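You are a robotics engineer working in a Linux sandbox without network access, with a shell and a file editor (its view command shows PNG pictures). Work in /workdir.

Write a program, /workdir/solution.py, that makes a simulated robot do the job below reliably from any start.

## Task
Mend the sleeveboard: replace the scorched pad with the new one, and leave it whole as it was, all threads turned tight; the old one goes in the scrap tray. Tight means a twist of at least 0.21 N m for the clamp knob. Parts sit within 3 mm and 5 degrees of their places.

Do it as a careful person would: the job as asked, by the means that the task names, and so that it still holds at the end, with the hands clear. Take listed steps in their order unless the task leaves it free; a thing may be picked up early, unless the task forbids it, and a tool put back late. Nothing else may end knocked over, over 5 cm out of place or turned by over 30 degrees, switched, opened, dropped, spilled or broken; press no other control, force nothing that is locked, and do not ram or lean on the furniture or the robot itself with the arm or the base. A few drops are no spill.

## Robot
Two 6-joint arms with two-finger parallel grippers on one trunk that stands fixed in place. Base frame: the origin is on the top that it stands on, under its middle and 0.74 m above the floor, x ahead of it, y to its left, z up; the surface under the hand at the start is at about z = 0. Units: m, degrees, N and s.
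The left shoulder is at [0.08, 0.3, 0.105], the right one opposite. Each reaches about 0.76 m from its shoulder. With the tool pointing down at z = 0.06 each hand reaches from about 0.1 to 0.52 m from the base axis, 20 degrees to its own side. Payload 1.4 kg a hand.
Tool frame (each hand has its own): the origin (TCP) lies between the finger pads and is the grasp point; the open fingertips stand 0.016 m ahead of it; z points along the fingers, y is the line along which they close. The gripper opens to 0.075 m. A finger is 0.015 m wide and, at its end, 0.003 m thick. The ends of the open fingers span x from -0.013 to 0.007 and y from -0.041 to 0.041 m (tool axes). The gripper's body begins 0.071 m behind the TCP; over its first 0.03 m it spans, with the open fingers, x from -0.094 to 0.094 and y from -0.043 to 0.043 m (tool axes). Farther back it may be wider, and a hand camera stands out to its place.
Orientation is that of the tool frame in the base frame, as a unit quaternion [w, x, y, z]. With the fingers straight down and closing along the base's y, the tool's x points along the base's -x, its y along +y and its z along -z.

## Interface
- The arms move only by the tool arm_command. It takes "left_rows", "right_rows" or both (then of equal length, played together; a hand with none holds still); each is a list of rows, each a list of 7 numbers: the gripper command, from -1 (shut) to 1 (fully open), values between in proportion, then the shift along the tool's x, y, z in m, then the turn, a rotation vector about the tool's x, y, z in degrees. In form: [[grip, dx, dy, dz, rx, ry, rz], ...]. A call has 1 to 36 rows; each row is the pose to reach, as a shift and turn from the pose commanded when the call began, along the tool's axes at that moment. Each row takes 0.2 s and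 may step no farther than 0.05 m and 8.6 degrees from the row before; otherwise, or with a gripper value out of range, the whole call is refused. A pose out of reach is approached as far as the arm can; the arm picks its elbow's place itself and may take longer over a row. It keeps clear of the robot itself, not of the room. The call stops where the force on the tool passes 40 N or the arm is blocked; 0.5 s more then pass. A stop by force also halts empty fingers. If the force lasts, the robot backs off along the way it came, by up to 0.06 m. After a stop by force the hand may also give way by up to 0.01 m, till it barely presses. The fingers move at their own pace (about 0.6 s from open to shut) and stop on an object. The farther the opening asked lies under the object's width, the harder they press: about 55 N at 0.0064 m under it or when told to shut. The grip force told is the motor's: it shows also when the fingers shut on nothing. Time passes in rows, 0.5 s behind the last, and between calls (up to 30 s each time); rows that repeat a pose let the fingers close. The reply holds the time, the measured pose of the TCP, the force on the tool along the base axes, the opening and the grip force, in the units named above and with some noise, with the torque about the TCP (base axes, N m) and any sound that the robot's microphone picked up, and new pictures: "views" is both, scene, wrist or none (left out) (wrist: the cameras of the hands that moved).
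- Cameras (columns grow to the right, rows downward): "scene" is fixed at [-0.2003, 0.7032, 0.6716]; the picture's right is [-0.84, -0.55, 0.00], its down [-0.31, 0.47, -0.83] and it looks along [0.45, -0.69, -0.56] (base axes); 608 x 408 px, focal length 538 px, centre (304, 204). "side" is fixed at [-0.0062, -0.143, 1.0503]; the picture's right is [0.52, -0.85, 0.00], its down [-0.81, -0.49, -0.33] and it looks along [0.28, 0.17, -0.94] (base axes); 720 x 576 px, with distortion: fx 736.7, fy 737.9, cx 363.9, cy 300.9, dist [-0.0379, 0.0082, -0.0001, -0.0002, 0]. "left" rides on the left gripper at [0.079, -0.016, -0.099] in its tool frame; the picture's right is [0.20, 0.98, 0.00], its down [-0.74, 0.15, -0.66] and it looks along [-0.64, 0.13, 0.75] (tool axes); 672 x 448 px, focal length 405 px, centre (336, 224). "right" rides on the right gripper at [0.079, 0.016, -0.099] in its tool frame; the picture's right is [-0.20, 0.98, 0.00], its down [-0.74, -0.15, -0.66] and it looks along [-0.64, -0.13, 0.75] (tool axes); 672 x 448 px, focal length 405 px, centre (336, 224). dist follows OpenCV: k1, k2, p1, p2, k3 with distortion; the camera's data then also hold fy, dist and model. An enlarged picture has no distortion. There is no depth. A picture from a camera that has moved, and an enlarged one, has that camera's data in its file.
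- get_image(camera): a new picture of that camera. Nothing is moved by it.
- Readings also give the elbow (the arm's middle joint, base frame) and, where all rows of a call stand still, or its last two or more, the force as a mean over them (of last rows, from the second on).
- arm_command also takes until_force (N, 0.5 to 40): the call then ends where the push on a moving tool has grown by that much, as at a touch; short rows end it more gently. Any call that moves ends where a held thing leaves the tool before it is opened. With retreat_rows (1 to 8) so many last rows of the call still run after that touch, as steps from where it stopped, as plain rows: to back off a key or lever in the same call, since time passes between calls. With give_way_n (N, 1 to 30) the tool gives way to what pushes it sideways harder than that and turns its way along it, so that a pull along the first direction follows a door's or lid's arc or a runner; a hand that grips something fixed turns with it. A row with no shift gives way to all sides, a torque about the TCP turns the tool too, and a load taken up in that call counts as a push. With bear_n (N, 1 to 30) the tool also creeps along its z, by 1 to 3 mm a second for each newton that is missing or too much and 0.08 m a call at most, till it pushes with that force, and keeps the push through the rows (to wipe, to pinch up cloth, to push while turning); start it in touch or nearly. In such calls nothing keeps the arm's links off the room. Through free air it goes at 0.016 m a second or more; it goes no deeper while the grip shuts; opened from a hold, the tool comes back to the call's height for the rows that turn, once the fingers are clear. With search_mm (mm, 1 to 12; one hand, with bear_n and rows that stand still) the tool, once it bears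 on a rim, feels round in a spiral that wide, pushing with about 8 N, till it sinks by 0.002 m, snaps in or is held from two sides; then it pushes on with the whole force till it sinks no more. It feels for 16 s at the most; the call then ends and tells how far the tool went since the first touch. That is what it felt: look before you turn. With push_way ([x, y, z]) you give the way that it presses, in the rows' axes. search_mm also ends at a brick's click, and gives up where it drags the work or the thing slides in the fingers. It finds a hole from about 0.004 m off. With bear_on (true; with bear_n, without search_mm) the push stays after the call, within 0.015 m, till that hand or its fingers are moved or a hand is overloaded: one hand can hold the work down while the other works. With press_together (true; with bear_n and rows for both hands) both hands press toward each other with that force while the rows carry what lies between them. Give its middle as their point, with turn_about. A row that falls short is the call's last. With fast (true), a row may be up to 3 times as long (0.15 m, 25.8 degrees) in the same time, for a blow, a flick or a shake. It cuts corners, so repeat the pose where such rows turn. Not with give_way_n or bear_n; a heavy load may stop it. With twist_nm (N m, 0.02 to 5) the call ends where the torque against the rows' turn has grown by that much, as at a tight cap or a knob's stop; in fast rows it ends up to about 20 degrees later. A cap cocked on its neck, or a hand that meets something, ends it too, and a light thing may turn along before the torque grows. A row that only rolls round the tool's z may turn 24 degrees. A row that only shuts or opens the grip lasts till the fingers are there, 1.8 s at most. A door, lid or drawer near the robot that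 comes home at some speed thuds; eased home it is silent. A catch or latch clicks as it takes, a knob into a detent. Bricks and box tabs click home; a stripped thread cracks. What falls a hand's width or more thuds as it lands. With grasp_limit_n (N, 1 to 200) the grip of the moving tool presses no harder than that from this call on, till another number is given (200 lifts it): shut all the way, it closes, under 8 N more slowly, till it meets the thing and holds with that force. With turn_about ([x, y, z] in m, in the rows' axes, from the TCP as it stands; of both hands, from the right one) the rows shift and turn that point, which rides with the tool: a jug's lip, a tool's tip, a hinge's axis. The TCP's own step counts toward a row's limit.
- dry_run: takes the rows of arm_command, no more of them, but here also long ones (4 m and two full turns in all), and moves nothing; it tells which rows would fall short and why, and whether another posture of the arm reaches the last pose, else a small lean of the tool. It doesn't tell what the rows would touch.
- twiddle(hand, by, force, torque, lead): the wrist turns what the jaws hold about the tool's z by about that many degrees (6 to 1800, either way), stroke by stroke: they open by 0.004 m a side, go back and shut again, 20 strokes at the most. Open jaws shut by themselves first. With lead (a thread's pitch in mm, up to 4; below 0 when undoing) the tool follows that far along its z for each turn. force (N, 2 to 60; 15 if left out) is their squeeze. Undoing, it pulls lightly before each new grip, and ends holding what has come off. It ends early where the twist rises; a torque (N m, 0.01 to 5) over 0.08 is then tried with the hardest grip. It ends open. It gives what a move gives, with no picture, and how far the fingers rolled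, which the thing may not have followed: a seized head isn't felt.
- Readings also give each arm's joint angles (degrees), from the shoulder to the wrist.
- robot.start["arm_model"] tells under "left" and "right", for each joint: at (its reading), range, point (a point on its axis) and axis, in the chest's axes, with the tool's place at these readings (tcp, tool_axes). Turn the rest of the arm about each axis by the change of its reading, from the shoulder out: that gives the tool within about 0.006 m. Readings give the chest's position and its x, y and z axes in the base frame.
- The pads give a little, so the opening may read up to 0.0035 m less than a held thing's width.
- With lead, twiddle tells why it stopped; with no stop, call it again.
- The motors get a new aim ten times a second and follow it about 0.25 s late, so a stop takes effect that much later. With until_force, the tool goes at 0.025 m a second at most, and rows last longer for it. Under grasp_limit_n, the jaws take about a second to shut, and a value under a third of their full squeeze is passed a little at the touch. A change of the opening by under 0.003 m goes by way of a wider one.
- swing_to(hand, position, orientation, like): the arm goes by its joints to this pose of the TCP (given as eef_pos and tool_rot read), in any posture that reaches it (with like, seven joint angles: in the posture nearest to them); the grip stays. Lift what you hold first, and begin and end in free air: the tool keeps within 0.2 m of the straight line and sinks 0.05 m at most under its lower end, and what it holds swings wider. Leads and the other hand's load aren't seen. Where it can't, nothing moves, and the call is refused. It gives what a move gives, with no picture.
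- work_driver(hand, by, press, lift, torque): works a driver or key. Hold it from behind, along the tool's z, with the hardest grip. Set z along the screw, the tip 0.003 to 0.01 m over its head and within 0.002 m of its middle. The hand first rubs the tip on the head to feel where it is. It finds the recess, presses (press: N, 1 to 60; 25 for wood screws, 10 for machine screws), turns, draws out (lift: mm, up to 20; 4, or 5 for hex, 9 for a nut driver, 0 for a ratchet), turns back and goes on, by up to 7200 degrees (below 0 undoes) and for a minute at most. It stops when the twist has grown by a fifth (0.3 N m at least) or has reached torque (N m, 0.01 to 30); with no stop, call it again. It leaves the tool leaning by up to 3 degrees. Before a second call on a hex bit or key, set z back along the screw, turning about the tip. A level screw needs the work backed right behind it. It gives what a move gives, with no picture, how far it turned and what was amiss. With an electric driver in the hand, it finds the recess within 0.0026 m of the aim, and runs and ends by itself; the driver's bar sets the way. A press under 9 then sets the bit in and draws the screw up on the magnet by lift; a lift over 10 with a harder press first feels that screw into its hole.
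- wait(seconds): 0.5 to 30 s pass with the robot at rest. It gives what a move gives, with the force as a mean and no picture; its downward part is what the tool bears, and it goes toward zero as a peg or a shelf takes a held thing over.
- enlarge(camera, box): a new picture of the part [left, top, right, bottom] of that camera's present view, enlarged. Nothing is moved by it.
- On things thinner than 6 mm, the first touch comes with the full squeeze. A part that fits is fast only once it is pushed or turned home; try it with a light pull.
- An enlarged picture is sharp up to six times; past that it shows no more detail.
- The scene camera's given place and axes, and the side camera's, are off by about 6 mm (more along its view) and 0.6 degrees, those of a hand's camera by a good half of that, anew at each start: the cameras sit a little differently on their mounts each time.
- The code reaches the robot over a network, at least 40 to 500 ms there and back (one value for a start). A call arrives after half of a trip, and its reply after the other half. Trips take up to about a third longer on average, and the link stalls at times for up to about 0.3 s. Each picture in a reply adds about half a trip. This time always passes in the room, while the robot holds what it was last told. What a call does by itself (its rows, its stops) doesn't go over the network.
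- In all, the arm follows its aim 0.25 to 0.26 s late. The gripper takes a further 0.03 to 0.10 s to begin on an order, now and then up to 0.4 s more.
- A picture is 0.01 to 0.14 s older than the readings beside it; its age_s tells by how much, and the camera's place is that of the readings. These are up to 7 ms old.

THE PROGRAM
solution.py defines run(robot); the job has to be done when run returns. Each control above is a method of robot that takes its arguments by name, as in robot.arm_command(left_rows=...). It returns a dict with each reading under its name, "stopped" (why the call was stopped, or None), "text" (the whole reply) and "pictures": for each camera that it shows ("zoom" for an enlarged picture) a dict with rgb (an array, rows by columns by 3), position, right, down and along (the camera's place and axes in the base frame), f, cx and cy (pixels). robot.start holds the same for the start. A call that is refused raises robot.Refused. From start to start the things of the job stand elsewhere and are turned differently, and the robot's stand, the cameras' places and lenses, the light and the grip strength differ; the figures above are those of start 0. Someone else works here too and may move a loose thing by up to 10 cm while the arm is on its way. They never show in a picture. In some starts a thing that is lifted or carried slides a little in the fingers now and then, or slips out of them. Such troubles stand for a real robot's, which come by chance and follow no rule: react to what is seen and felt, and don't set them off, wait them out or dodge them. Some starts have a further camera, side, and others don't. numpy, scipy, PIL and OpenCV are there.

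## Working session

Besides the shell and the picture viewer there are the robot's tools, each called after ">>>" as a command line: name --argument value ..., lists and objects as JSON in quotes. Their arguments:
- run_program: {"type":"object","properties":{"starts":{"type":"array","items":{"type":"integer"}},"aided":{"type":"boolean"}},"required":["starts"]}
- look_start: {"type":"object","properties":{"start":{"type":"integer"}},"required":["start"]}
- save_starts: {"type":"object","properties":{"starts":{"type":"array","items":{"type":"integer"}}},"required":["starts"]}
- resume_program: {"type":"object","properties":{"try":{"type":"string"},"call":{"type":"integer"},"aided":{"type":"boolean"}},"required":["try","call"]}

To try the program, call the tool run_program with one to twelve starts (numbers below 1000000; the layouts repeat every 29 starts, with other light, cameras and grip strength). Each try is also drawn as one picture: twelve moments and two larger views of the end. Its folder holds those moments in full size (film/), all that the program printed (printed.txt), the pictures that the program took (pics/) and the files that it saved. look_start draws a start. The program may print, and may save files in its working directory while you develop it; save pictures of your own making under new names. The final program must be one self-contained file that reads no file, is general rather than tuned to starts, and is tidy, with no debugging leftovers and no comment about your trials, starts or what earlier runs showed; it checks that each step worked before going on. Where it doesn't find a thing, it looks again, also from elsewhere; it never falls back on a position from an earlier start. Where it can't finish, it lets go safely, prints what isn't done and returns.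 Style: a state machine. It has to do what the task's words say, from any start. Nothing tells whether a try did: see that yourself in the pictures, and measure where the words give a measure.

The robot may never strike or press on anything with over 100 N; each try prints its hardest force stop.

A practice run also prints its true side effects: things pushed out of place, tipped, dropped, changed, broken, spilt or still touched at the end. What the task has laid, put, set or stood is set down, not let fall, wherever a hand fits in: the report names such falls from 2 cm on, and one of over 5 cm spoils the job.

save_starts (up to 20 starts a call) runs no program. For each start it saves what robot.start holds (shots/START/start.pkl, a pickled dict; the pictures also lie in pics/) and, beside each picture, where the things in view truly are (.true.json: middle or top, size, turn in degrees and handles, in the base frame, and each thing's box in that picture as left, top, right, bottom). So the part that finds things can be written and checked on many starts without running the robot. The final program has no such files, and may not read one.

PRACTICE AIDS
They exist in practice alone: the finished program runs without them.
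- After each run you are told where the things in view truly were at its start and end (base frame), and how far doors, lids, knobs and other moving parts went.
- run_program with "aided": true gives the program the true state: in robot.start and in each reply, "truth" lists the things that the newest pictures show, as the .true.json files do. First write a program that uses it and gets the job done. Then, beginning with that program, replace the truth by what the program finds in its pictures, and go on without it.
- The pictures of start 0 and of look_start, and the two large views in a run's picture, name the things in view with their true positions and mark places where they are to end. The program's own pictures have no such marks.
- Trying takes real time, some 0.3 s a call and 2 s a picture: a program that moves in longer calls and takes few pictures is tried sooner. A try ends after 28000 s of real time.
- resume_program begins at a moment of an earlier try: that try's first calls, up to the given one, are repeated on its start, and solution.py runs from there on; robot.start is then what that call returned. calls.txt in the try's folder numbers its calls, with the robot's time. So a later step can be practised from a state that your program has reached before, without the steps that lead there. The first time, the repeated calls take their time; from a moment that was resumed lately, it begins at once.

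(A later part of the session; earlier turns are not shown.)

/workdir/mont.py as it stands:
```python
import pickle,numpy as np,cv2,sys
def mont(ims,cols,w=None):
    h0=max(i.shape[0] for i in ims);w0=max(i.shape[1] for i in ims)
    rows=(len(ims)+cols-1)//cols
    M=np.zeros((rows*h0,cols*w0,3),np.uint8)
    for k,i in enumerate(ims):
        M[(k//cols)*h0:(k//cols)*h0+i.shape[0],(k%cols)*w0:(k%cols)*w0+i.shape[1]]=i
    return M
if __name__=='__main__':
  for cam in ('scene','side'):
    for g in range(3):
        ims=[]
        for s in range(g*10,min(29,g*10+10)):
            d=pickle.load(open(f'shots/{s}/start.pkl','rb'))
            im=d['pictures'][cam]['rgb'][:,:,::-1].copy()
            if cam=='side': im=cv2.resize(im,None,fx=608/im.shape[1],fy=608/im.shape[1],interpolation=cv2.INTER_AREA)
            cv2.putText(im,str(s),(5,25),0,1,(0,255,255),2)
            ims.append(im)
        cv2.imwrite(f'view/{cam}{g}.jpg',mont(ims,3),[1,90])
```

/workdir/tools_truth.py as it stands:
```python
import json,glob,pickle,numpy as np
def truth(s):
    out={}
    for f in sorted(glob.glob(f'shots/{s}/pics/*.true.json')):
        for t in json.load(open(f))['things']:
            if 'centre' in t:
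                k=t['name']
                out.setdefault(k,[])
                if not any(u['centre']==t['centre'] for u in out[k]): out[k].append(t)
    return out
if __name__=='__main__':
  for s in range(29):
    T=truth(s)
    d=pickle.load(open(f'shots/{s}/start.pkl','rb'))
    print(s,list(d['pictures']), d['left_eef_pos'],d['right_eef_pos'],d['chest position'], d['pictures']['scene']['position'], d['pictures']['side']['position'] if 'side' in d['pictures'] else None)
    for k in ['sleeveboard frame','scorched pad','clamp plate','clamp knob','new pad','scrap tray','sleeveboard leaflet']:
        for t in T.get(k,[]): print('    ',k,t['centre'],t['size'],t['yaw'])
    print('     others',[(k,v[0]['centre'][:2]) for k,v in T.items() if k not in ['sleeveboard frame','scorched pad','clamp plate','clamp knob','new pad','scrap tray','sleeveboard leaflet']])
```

View /workdir/view/scene0.jpg

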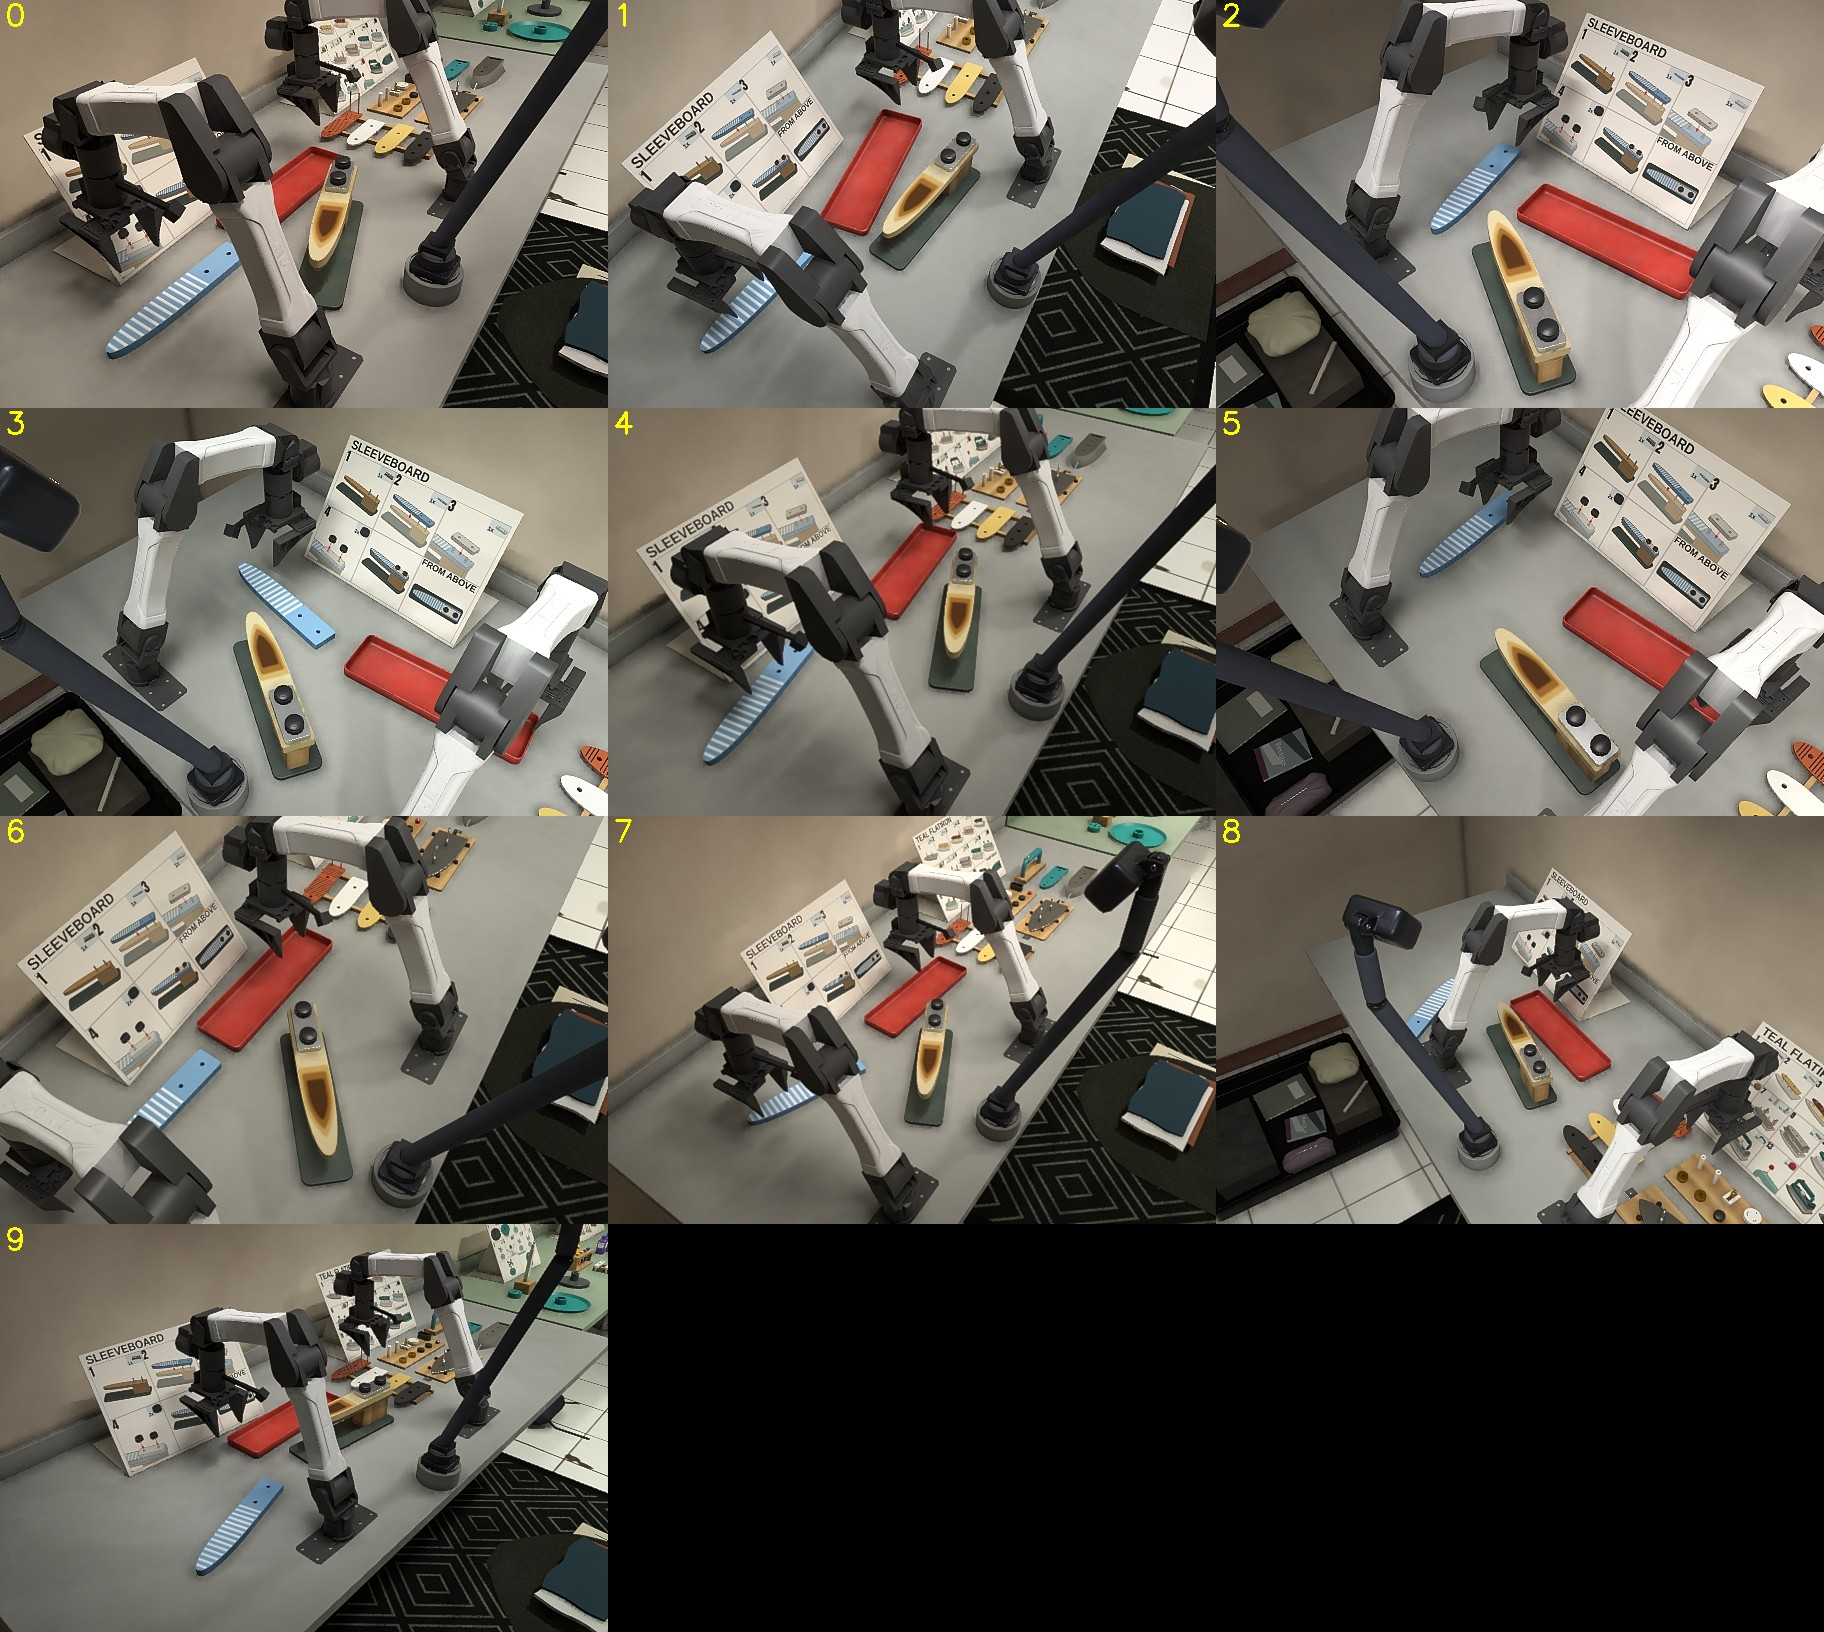

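View /workdir/view/scene1.jpg

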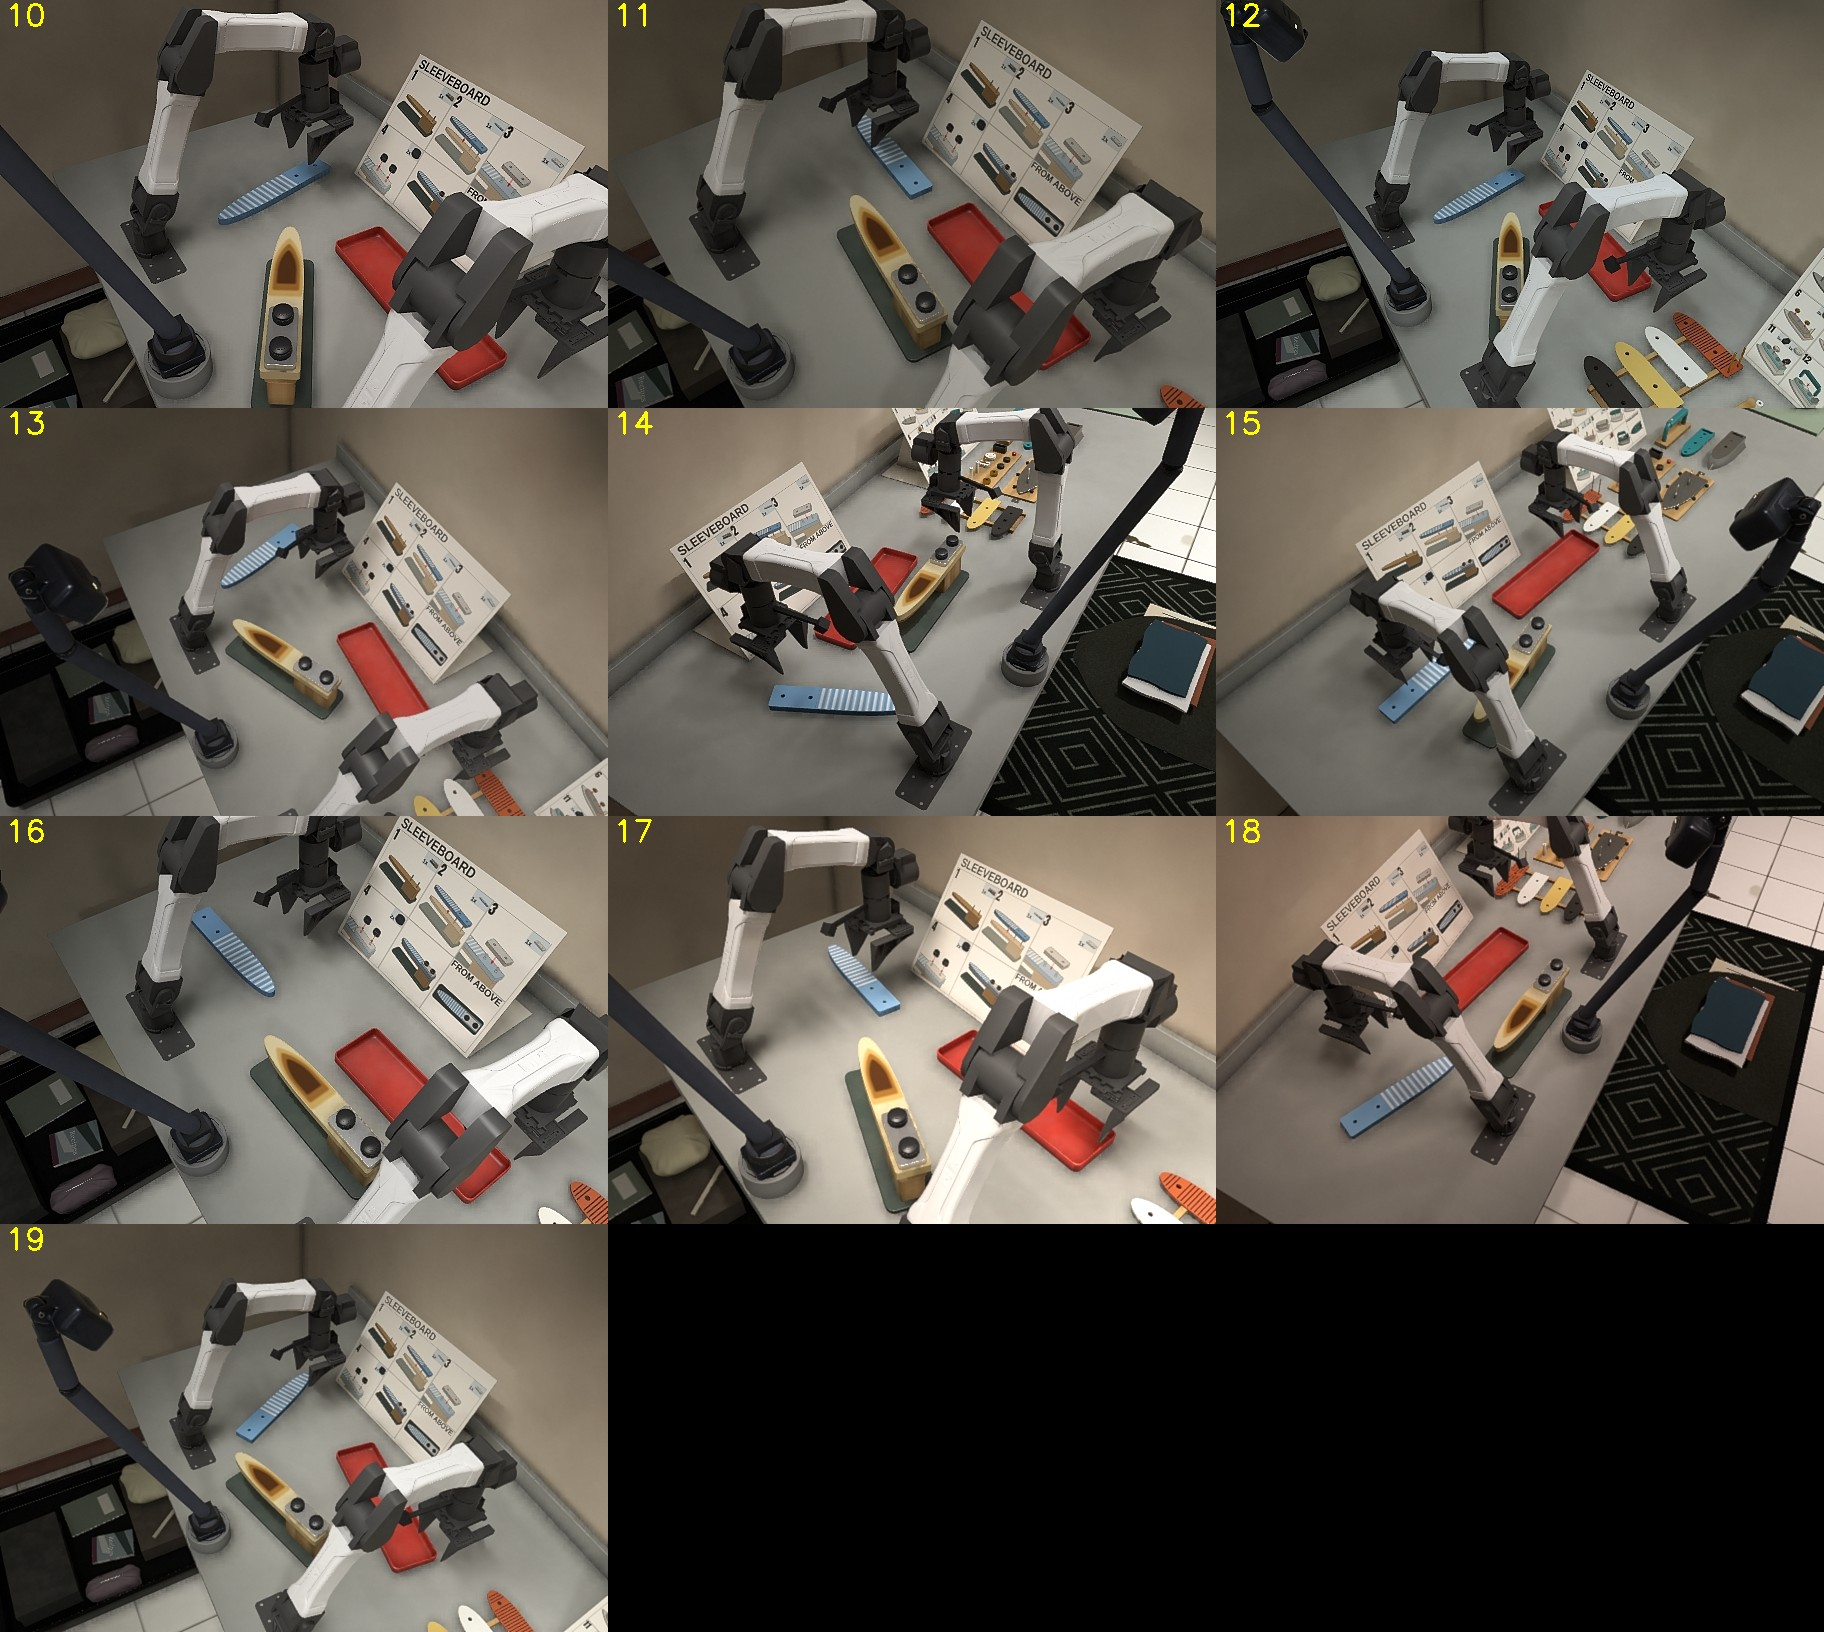

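View /workdir/view/scene2.jpg

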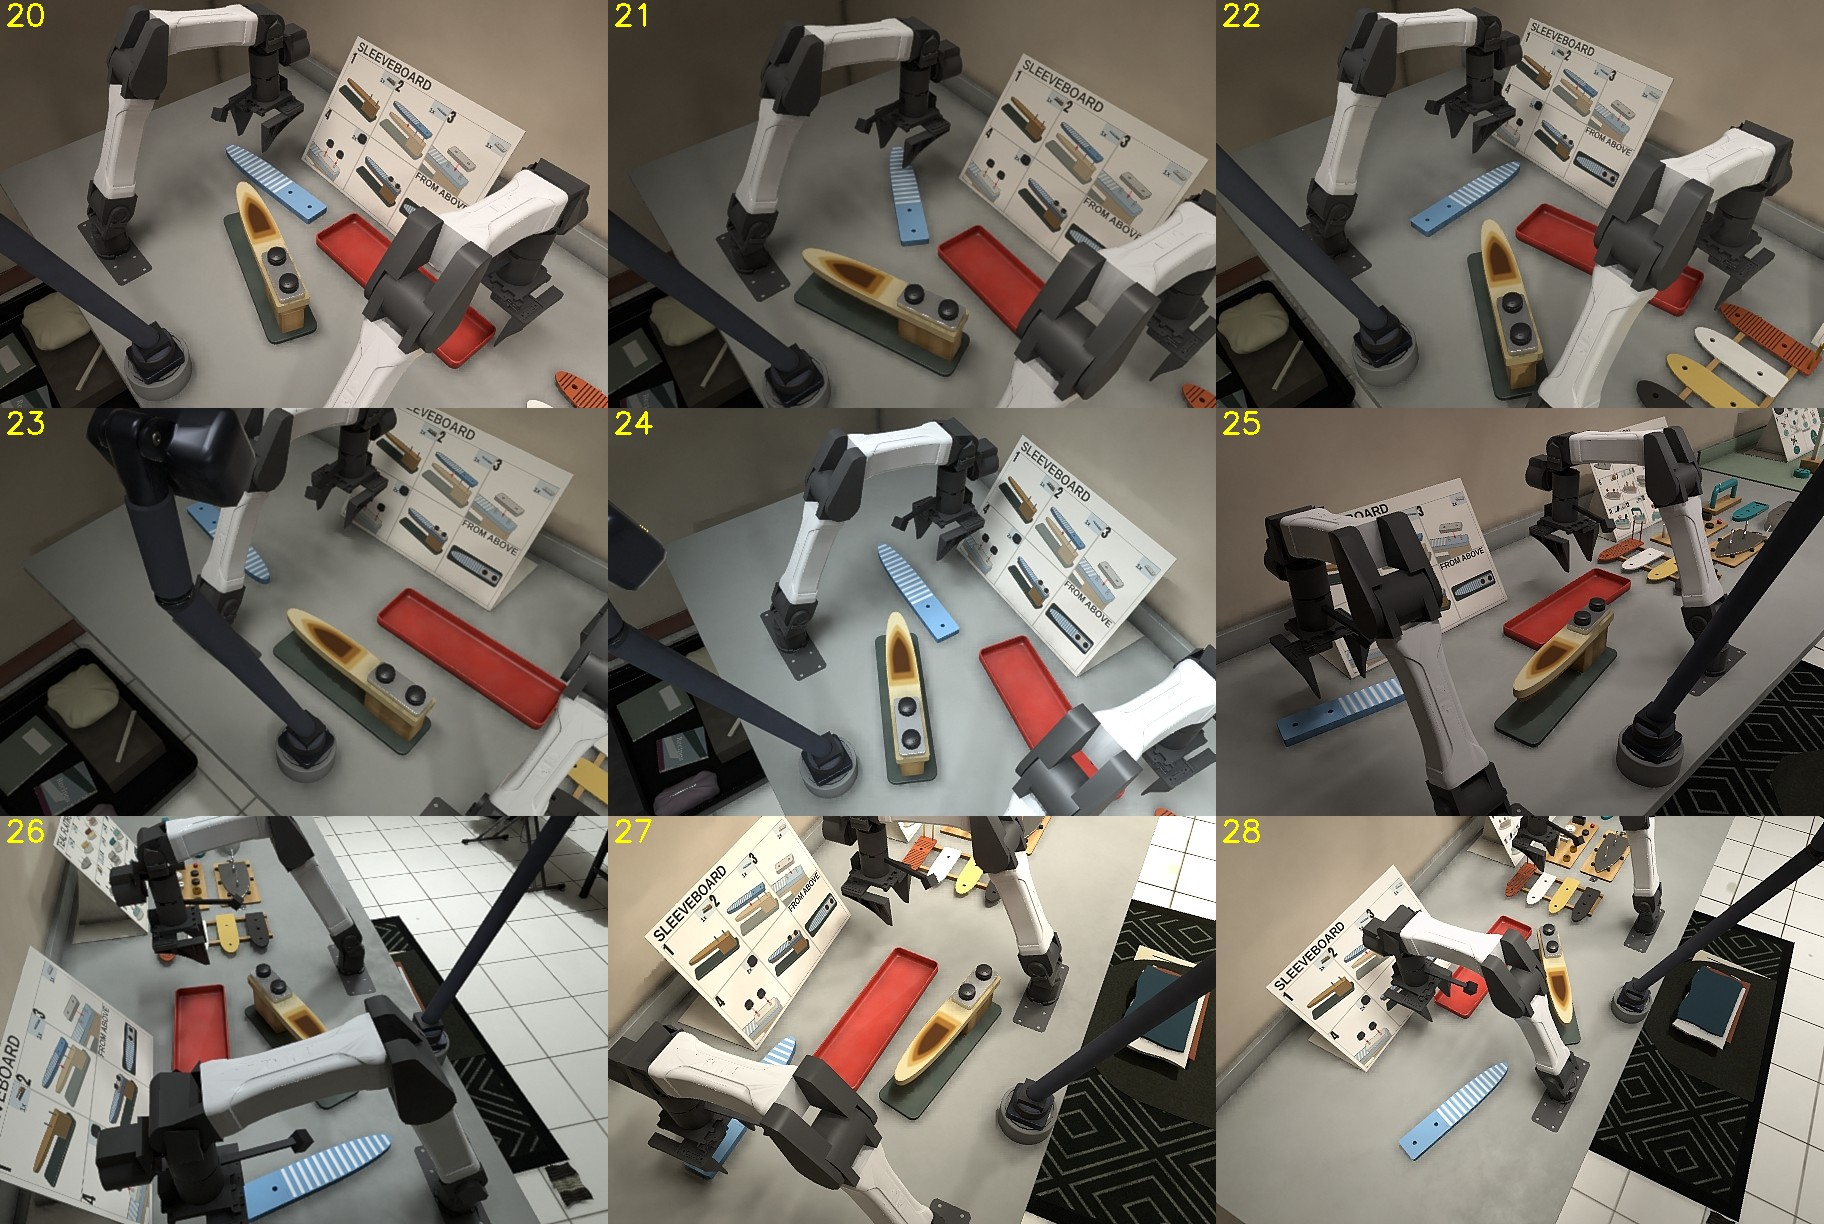

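```bash
cd /workdir
cat > solution.py <<'E'
import numpy as np, os, sys, time
from scipy.spatial.transform import Rotation as Ro
import cv2
def Rq(q): return Ro.from_quat([q[1],q[2],q[3],q[0]]).as_matrix()
def down(yaw,tilt=0):
    # yaw: direction of -x tool
    R=Ro.from_euler('z',yaw,degrees=True).as_matrix()@np.diag([-1.,1,-1])
    return R@Ro.from_euler('y',tilt,degrees=True).as_matrix()
def run(robot):
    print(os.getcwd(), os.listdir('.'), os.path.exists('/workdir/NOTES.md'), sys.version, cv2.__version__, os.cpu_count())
    print([m for m in dir(robot) if not m.startswith('_')])
    st=robot.start
    print(st.keys()); print(st.get('truth'))
    S={'r':st}
    def pose(h): return np.array(S['r'][h+'_eef_pos']),Rq(S['r'][h+'_tool_rot'])
    def move(h,p,R,grip=1,step=0.03,**k):
        p0,R0=pose(h)
        d=R0.T@(np.array(p)-p0); rv=Ro.from_matrix(R0.T@R).as_rotvec(degrees=True)
        n=int(max(1,np.ceil(np.linalg.norm(d)/step),np.ceil(np.linalg.norm(rv)/8)))
        rows=[[grip,*(d*(i+1)/n),*(rv*(i+1)/n)] for i in range(n)]
        rows=[[float(x) for x in r] for r in rows]
        t=time.time()
        r=robot.arm_command(**{h+'_rows':rows},**k); S['r']=r
        p1,R1=pose(h)
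        print('move',h,np.round(p,4),'err',np.round((p1-p)*1000,1),np.round(Ro.from_matrix(R1@R.T).as_rotvec(degrees=True),2),r['stopped'],time.time()-t)
        return r
    r=robot.enlarge(camera='scene',box=[360,10,580,230]); print(r['text'],r.keys())
    T={}
    for t in st['truth']: T.setdefault(t['name'],[]).append(t)
    pl=np.array(T['clamp plate'][0]['centre']); yaw=T['clamp plate'][0]['yaw']
    r=move('right',[0.35,-0.25,0.22],down(0)); print(r['text'])
    print(robot.dry_run(right_rows=[[1,0,0,-0.3,0,0,0]])['text'])
    for i in range(3): r=move('right',[pl[0],pl[1],0.2],down(yaw+90))
    r=robot.get_image(camera='right'); print(r['text'],r.keys(),r.get('truth'))
    for i in range(3): r=move('right',[pl[0],pl[1],0.16],down(yaw+90))
    r=robot.get_image(camera='right')
    r=robot.enlarge(camera='right',box=[168,50,504,274])
    print({k:v for k,v in r['pictures']['zoom'].items() if k!='rgb'},r['pictures']['zoom']['rgb'].shape)
    for i in range(2): r=move('right',[pl[0],pl[1],0.2],down(yaw+180))
    r=robot.get_image(camera='right');print(r['text'])
    for i in range(2): r=move('right',[pl[0],pl[1],0.16],down(yaw+180),views='both')
    print(r['text'])
E
```

```text
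(no output)
```

>>> run_program --starts '[2]' --aided true

```text
start 2: the program ran to its end; ended at 15 s after 17 calls; force stops 0; side effects: none; picture: runs/003_start2/film.png
truly, at the start (base frame, m): sleeveboard frame middle [0.17, 0.008, 0.06], turned -115.0 degrees; new pad middle [0.316, 0.298, 0.008], turned 17.0 degrees; clamp plate middle [0.128, -0.082, 0.107], turned -115.0 degrees; clamp knob middle [0.14, -0.055, 0.122], turned -115.0 degrees; clamp knob middle [0.115, -0.11, 0.122], turned -115.0 degrees; scorched pad middle [0.169, 0.006, 0.093], turned -115.0 degrees; scrap tray top [0.403, 0.009, 0.004], turned -78.0 degrees; insulating board middle [0.414, -0.434, 0.014], turned -90.0 degrees; mica sheet middle [0.336, -0.443, 0.014], turned -90.0 degrees; plate rest middle [0.373, -0.461, 0.006], turned -90.0 degrees; heating element middle [0.492, -0.443, 0.045], turned -90.0 degrees; pressure plate middle [0.258, -0.434, 0.021], turned -90.0 degrees; sleeveboard leaflet middle [0.633, 0.129, 0.133], turned -89.0 degrees; scrap tray middle [0.403, 0.009, 0.013], turned -78.0 degrees; brass thumb nut middle [0.4, -0.61, 0.017], turned -90.0 degrees; ceramic sleeve middle [0.456, -0.61, 0.03], turned -90.0 degrees
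truly, at the end (base frame, m): sleeveboard frame middle [0.17, 0.008, 0.06], turned -115.0 degrees; new pad middle [0.316, 0.298, 0.008], turned 17.0 degrees; clamp plate middle [0.128, -0.082, 0.107], turned -115.0 degrees; clamp knob middle [0.14, -0.055, 0.122], turned -115.0 degrees; clamp knob middle [0.115, -0.11, 0.122], turned -115.0 degrees; scorched pad middle [0.169, 0.006, 0.093], turned -115.0 degrees; scrap tray top [0.403, 0.009, 0.004], turned -78.0 degrees; sleeveboard leaflet middle [0.633, 0.129, 0.133], turned -89.0 degrees; scrap tray middle [0.403, 0.009, 0.013], turned -78.0 degrees; pressure plate middle [0.258, -0.434, 0.021], turned -90.0 degrees; mica sheet middle [0.336, -0.443, 0.014], turned -90.0 degrees
oot_top_z': [0.0, 0.265]}, {'name': 'scrap tray', 'centre': [0.403, 0.009, 0.013], 'size': [0.36, 0.11, 0.025], 'yaw': -78.0, 'tilt': 0, 'foot_top_z': [0.0, 0.025]}, {'name': 'pressure plate', 'centre': [0.258, -0.434, 0.021], 'size': [0.154, 0.049, 0.017], 'yaw': -90.0, 'tilt': 0, 'foot_top_z': [0.012, 0.029]}, {'name': 'mica sheet', 'centre': [0.336, -0.443, 0.014], 'size': [0.172, 0.049, 0.003], 'yaw': -90.0, 'tilt': 0, 'foot_top_z': [0.012, 0.015]}, {'name': 'insulating board', 'centre': [0.414, -0.434, 0.014], 'size': [0.154, 0.049, 0.004], 'yaw': -90.0, 'tilt': 0, 'foot_top_z': [0.012, 0.016]}, {'name': 'plate rest', 'centre': [0.373, -0.461, 0.006], 'size': [0.102, 0.3, 0.012], 'yaw': -90.0, 'tilt': 0, 'foot_top_z': [0.0, 0.012]}]
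move right [ 0.128 -0.082  0.16 ] err [-3.5 -2.1  1. ] [-0.26  0.41 -0.07] None 0.6568083763122559
move right [ 0.128 -0.082  0.16 ] err [-1.3 -1.2  0.7] [-0.11  0.02 -0.18] None 0.4313225746154785
move right [ 0.128 -0.082  0.16 ] err [-0.2  0.  -1.4] [-0.34  0.07 -0.18] None 0.37276315689086914
{'position': array([ 0.0631, -0.0329,  0.2582]), 'right': array([ 0.5996,  0.8003, -0.0057]), 'down': array([ 0.6049, -0.4486,  0.6579]), 'along': array([ 0.5239, -0.3979, -0.7531]), 'f': 809.2, 'cx': 336.0, 'cy': 348.0, 'age_s': 0.027} (448, 672, 3)
move right [ 0.128 -0.082  0.2  ] err [  0.1   0.9 -21. ] [  0.65  -0.14 -41.46] None 0.7807013988494873
move right [ 0.128 -0.082  0.2  ] err [  0.4   1.7 -19.6] [  0.97  -0.21 -37.45] None 0.44214725494384766
taken
move right [ 0.128 -0.082  0.16 ] err [ 1.2 -0.1  4.2] [-0.04 -0.16 -0.32] None 1.2015178203582764
move right [ 0.128 -0.082  0.16 ] err [-0.2  0.   0. ] [-0.16  0.04  0.25] None 0.8907220363616943
clock: 15.1
left_eef_pos: [0.3984, 0.2949, 0.1129]
left_tool_rot: [-0.005, 0.0, 1.0, -0.005]
left_wrist_force: [0.0, -1.1, -0.4]
left_wrist_torque: [0.01, -0.03, -0.03]
left_opening: 0.0748
left_gripper_force: 0.1
left_joint angles: [0.5, 25.3, 0.0, 76.4, 78.9, 89.4, 0.5]
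left_elbow: [0.1928, 0.2985, 0.3441]
right_eef_pos: [0.1278, -0.082, 0.16]
right_tool_rot: [-0.001, -0.539, 0.842, -0.001]
right_wrist_force: [1.0, 1.6, 1.5]
right_wrist_torque: [-0.04, 0.02, -0.03]
right_opening: 0.0751
right_gripper_force: 0.0
right_joint angles: [71.5, 0.5, 0.0, 96.2, 83.4, 90.0, 6.3]
right_elbow: [0.0651, -0.2805, 0.3693]
right joints allow a turn about the tool's z of: [120.0, -130.0]
chest position: [0.0002, 0.0001, 0.1051]
chest axes: [[1.0, 0.0, 0.0], [0.0, 1.0, 0.0], [0.0, 0.0, 1.0]]
```

```bash
cd /workdir; ls -R runs/003_start2; cut -c1-600 runs/003_start2/printed.txt; cat runs/003_start2/calls.txt | cut -c1-200
```

```text
runs/003_start2:
calls.txt
film
film.png
pics
printed.txt
solution.py

runs/003_start2/film:
00_0s.png
01_0s.png
02_5s.png
03_5s.png
04_11s.png
05_11s.png
06_14s.png
07_14s.png
08_15s.png
09_15s.png
10_15s.png
11_15s.png

runs/003_start2/pics:
000_left.json
000_left.png
000_right.json
000_right.png
000_scene.json
000_scene.png
000_side.json
000_side.png
001_zoom.json
001_zoom.png
008_right.json
008_right.png
012_right.json
012_right.png
013_zoom.json
013_zoom.png
017_right.json
017_right.png
018_right.json
018_right.png
018_scene.json
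018_scene.png
019_right.json
019_right.png
019_scene.json
019_scene.png
/workdir/runs/003_start2 ['.link', 'solution.py', 'printed.txt', 'pics'] True 3.13.15 (main, Aug  5 2026, 12:25:43) [GCC 15.3.0] 4.12.0 2
['Refused', 'start']
dict_keys(['stopped', 'text', 'clock', 'left_eef_pos', 'left_tool_rot', 'left_wrist_force', 'left_wrist_torque', 'left_opening', 'left_gripper_force', 'left_joint angles', 'left_elbow', 'right_eef_pos', 'right_tool_rot', 'right_wrist_force', 'right_wrist_torque', 'right_opening', 'right_gripper_force', 'right_joint angles', 'right_elbow', 'chest position', 'chest axes', 'truth', 'pictures', 'arm_model'])
[{'name': 'sleeveboard frame', 'centre': [0.17, 0.008, 0.06], 'size': [0.32, 0.09, 0.12], 'yaw': -115.0, 'tilt': 0, 'foot_top_z': [0.0, 0.12]}, {'name': 'new pad', 'centre': [0.316, 0.298, 0.008], 'size': [0.305, 0.056, 0.016], 'yaw': 17.0, 'tilt': 0, 'foot_top_z': [0.0, 0.016]}, {'name': 'clamp plate', 'centre': [0.128, -0.082, 0.107], 'size': [0.104, 0.044, 0.012], 'yaw': -115.0, 'tilt': 0, 'foot_top_z': [0.101, 0.113]}, {'name': 'clamp knob', 'centre': [0.14, -0.055, 0.122], 'size': [0.032, 0.032, 0.018], 'yaw': -115.0, 'tilt': 0, 'foot_top_z': [0.113, 0.131]}, {'name': 'clamp knob', 'centr
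1.85 times; it has an f, cx and cy of its own dict_keys(['stopped', 'text', '1.85 times; it has an f, cx and cy of its own', 'truth', 'pictures'])
move right [ 0.35 -0.25  0.22] err [ 31.7 -30.3 -70.5] [0.34 1.95 0.11] None 0.4893758296966553
clock: 1.3
left_eef_pos: [0.3985, 0.2948, 0.1129]
left_tool_rot: [-0.005, 0.0, 1.0, -0.005]
left_wrist_force: [0.4, -0.4, 0.9]
left_wrist_torque: [0.02, -0.01, 0.01]
left_opening: 0.0748
left_gripper_force: 0.1
left_joint angles: [0.5, 25.3, 0.0, 76.4, 78.9, 89.4, 0.5]
left_elbow: [0.1928, 0.2985, 0.3441]
right_eef_pos: [0.3817, -0.2803, 0.1495]
right_tool_rot: [-0.017, -0.001, 1.0, 0.003]
right_wrist_force: [2.3, 0.2, -0.2]
right_wrist_torque: [0.04, -0.03, 0.04]
right_opening: 0.0751
right_gripper_force: 0.1
right_joint angles: [2.9, 23.6, 0.0, 70.7, 87.7, 89.6, 2.8]
right_elbow: [0.1847, -0.2931, 0.3472]
right hand out of reach, approached as far as the arm can: row 2 (row 2: joint 4 at its end (1 is at the shoulder); short by 0.006 m and 0.0 degrees)
right joints allow a turn about the tool's z of: [120.0, -120.0]
chest position: [0.0002, 0.0001, 0.1051]
chest axes: [[1.0, 0.0, 0.0], [0.0, 1.0, 0.0], [0.0, 0.0, 1.0]]
right hand would fall short: row 1 (row 1: joint 4 at its end (1 is at the shoulder); short by 0.299 m and 0.0 degrees; no clear posture reaches the last pose from here)
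move right [ 0.128 -0.082  0.2  ] err [101.5 -74.1 -19.7] [ 0.52 -0.82  9.94] None 0.8611369132995605
move right [ 0.128 -0.082  0.2  ] err [ 88.7 -64.4 -19.8] [ 0.68 -0.62  8.45] None 0.3612327575683594
move right [ 0.128 -0.082  0.2  ] err [ 80.4 -59.5 -19.7] [ 0.72 -0.98  7.62] None 0.35369110107421875
taken dict_keys(['stopped', 'text', 'taken', 'truth', 'pictures']) [{'name': 'sleeveboard frame', 'centre': [0.17, 0.008, 0.06], 'size': [0.32, 0.09, 0.12], 'yaw': -115.0, 'tilt': 0, 'foot_top_z': [0.0, 0.12]}, {'name': 'new pad', 'centre': [0.316, 0.298, 0.008], 'size': [0.305, 0.056, 0.016], 'yaw': 17.0, 'tilt': 0, 'foot_top_z': [0.0, 0.016]}, {'name': 'clamp plate', 'centre': [0.128, -0.082, 0.107], 'size': [0.104, 0.044, 0.012], 'yaw': -115.0, 'tilt': 0, 'foot_top_z': [0.101, 0.113]}, {'name': 'clamp knob', 'centre': [0.14, -0.055, 0.122], 'size': [0.032, 0.032, 0.018], 'yaw': -115.0, 'til
move right [ 0.128 -0.082  0.16 ] err [-3.5 -2.1  1. ] [-0.26  0.41 -0.07] None 0.6568083763122559
move right [ 0.128 -0.082  0.16 ] err [-1.3 -1.2  0.7] [-0.11  0.02 -0.18] None 0.4313225746154785
move right [ 0.128 -0.082  0.16 ] err [-0.2  0.  -1.4] [-0.34  0.07 -0.18] None 0.37276315689086914
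{'position': array([ 0.0631, -0.0329,  0.2582]), 'right': array([ 0.5996,  0.8003, -0.0057]), 'down': array([ 0.6049, -0.4486,  0.6579]), 'along': array([ 0.5239, -0.3979, -0.7531]), 'f': 809.2, 'cx': 336.0, 'cy': 348.0, 'age_s': 0.027} (448, 672, 3)
move right [ 0.128 -0.082  0.2  ] err [  0.1   0.9 -21. ] [  0.65  -0.14 -41.46] None 0.7807013988494873
move right [ 0.128 -0.082  0.2  ] err [  0.4   1.7 -19.6] [  0.97  -0.21 -37.45] None 0.44214725494384766
taken
move right [ 0.128 -0.082  0.16 ] err [ 1.2 -0.1  4.2] [-0.04 -0.16 -0.32] None 1.2015178203582764
move right [ 0.128 -0.082  0.16 ] err [-0.2  0.   0. ] [-0.16  0.04  0.25] None 0.8907220363616943
clock: 15.1
left_eef_pos: [0.3984, 0.2949, 0.1129]
left_tool_rot: [-0.005, 0.0, 1.0, -0.005]
left_wrist_force: [0.0, -1.1, -0.4]
left_wrist_torque: [0.01, -0.03, -0.03]
left_opening: 0.0748
left_gripper_force: 0.1
left_joint angles: [0.5, 25.3, 0.0, 76.4, 78.9, 89.4, 0.5]
left_elbow: [0.1928, 0.2985, 0.3441]
right_eef_pos: [0.1278, -0.082, 0.16]
right_tool_rot: [-0.001, -0.539, 0.842, -0.001]
right_wrist_force: [1.0, 1.6, 1.5]
right_wrist_torque: [-0.04, 0.02, -0.03]
right_opening: 0.0751
right_gripper_force: 0.0
right_joint angles: [71.5, 0.5, 0.0, 96.2, 83.4, 90.0, 6.3]
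right_elbow: [0.0651, -0.2805, 0.3693]
right joints allow a turn about the tool's z of: [120.0, -130.0]
chest position: [0.0002, 0.0001, 0.1051]
chest axes: [[1.0, 0.0, 0.0], [0.0, 1.0, 0.0], [0.0, 0.0, 1.0]]
1 0.1 s enlarge
2 1.3 s arm_command
3 1.4 s dry_run
4 3.5 s arm_command
5 4.3 s arm_command
6 5.2 s arm_command
7 5.3 s get_image
8 7.0 s arm_command
9 7.9 s arm_command
10 8.9 s arm_command
11 9.1 s get_image
12 9.3 s enlarge
13 11.4 s arm_command
14 12.2 s arm_command
15 12.4 s get_image
16 14.1 s arm_command
17 15.1 s arm_command
```

View /workdir/runs/003_start2/film.png

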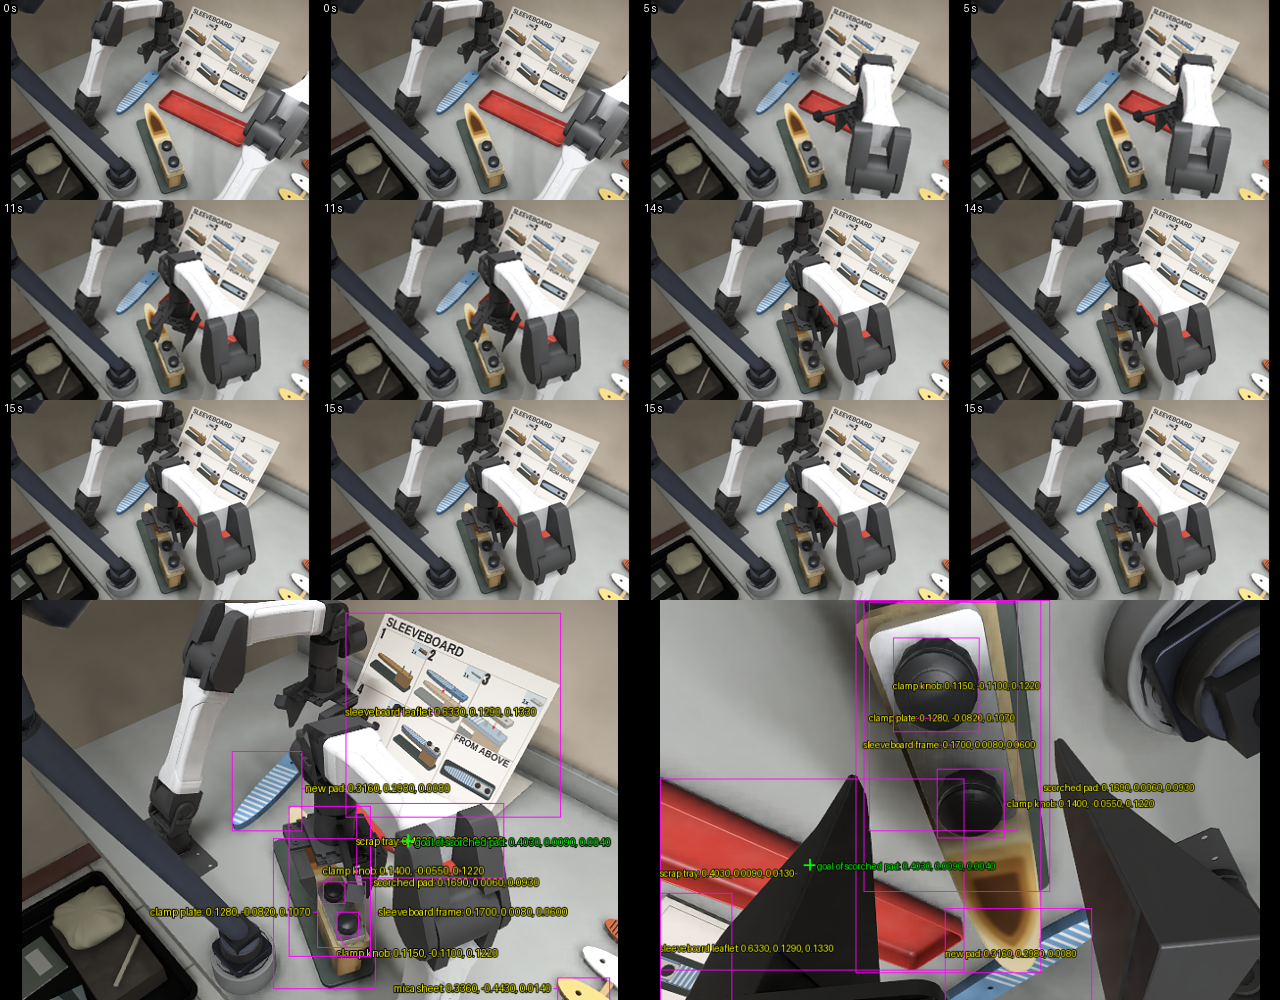

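```bash
cd /workdir; python3 -c "
import cv2
from mont import mont
p='runs/003_start2/pics/'
cv2.imwrite('view/a.png',mont([cv2.imread(p+n+'.png') for n in ['001_zoom','012_right','013_zoom','017_right','019_right','008_right']],2))"
```

```text
(no output)
```

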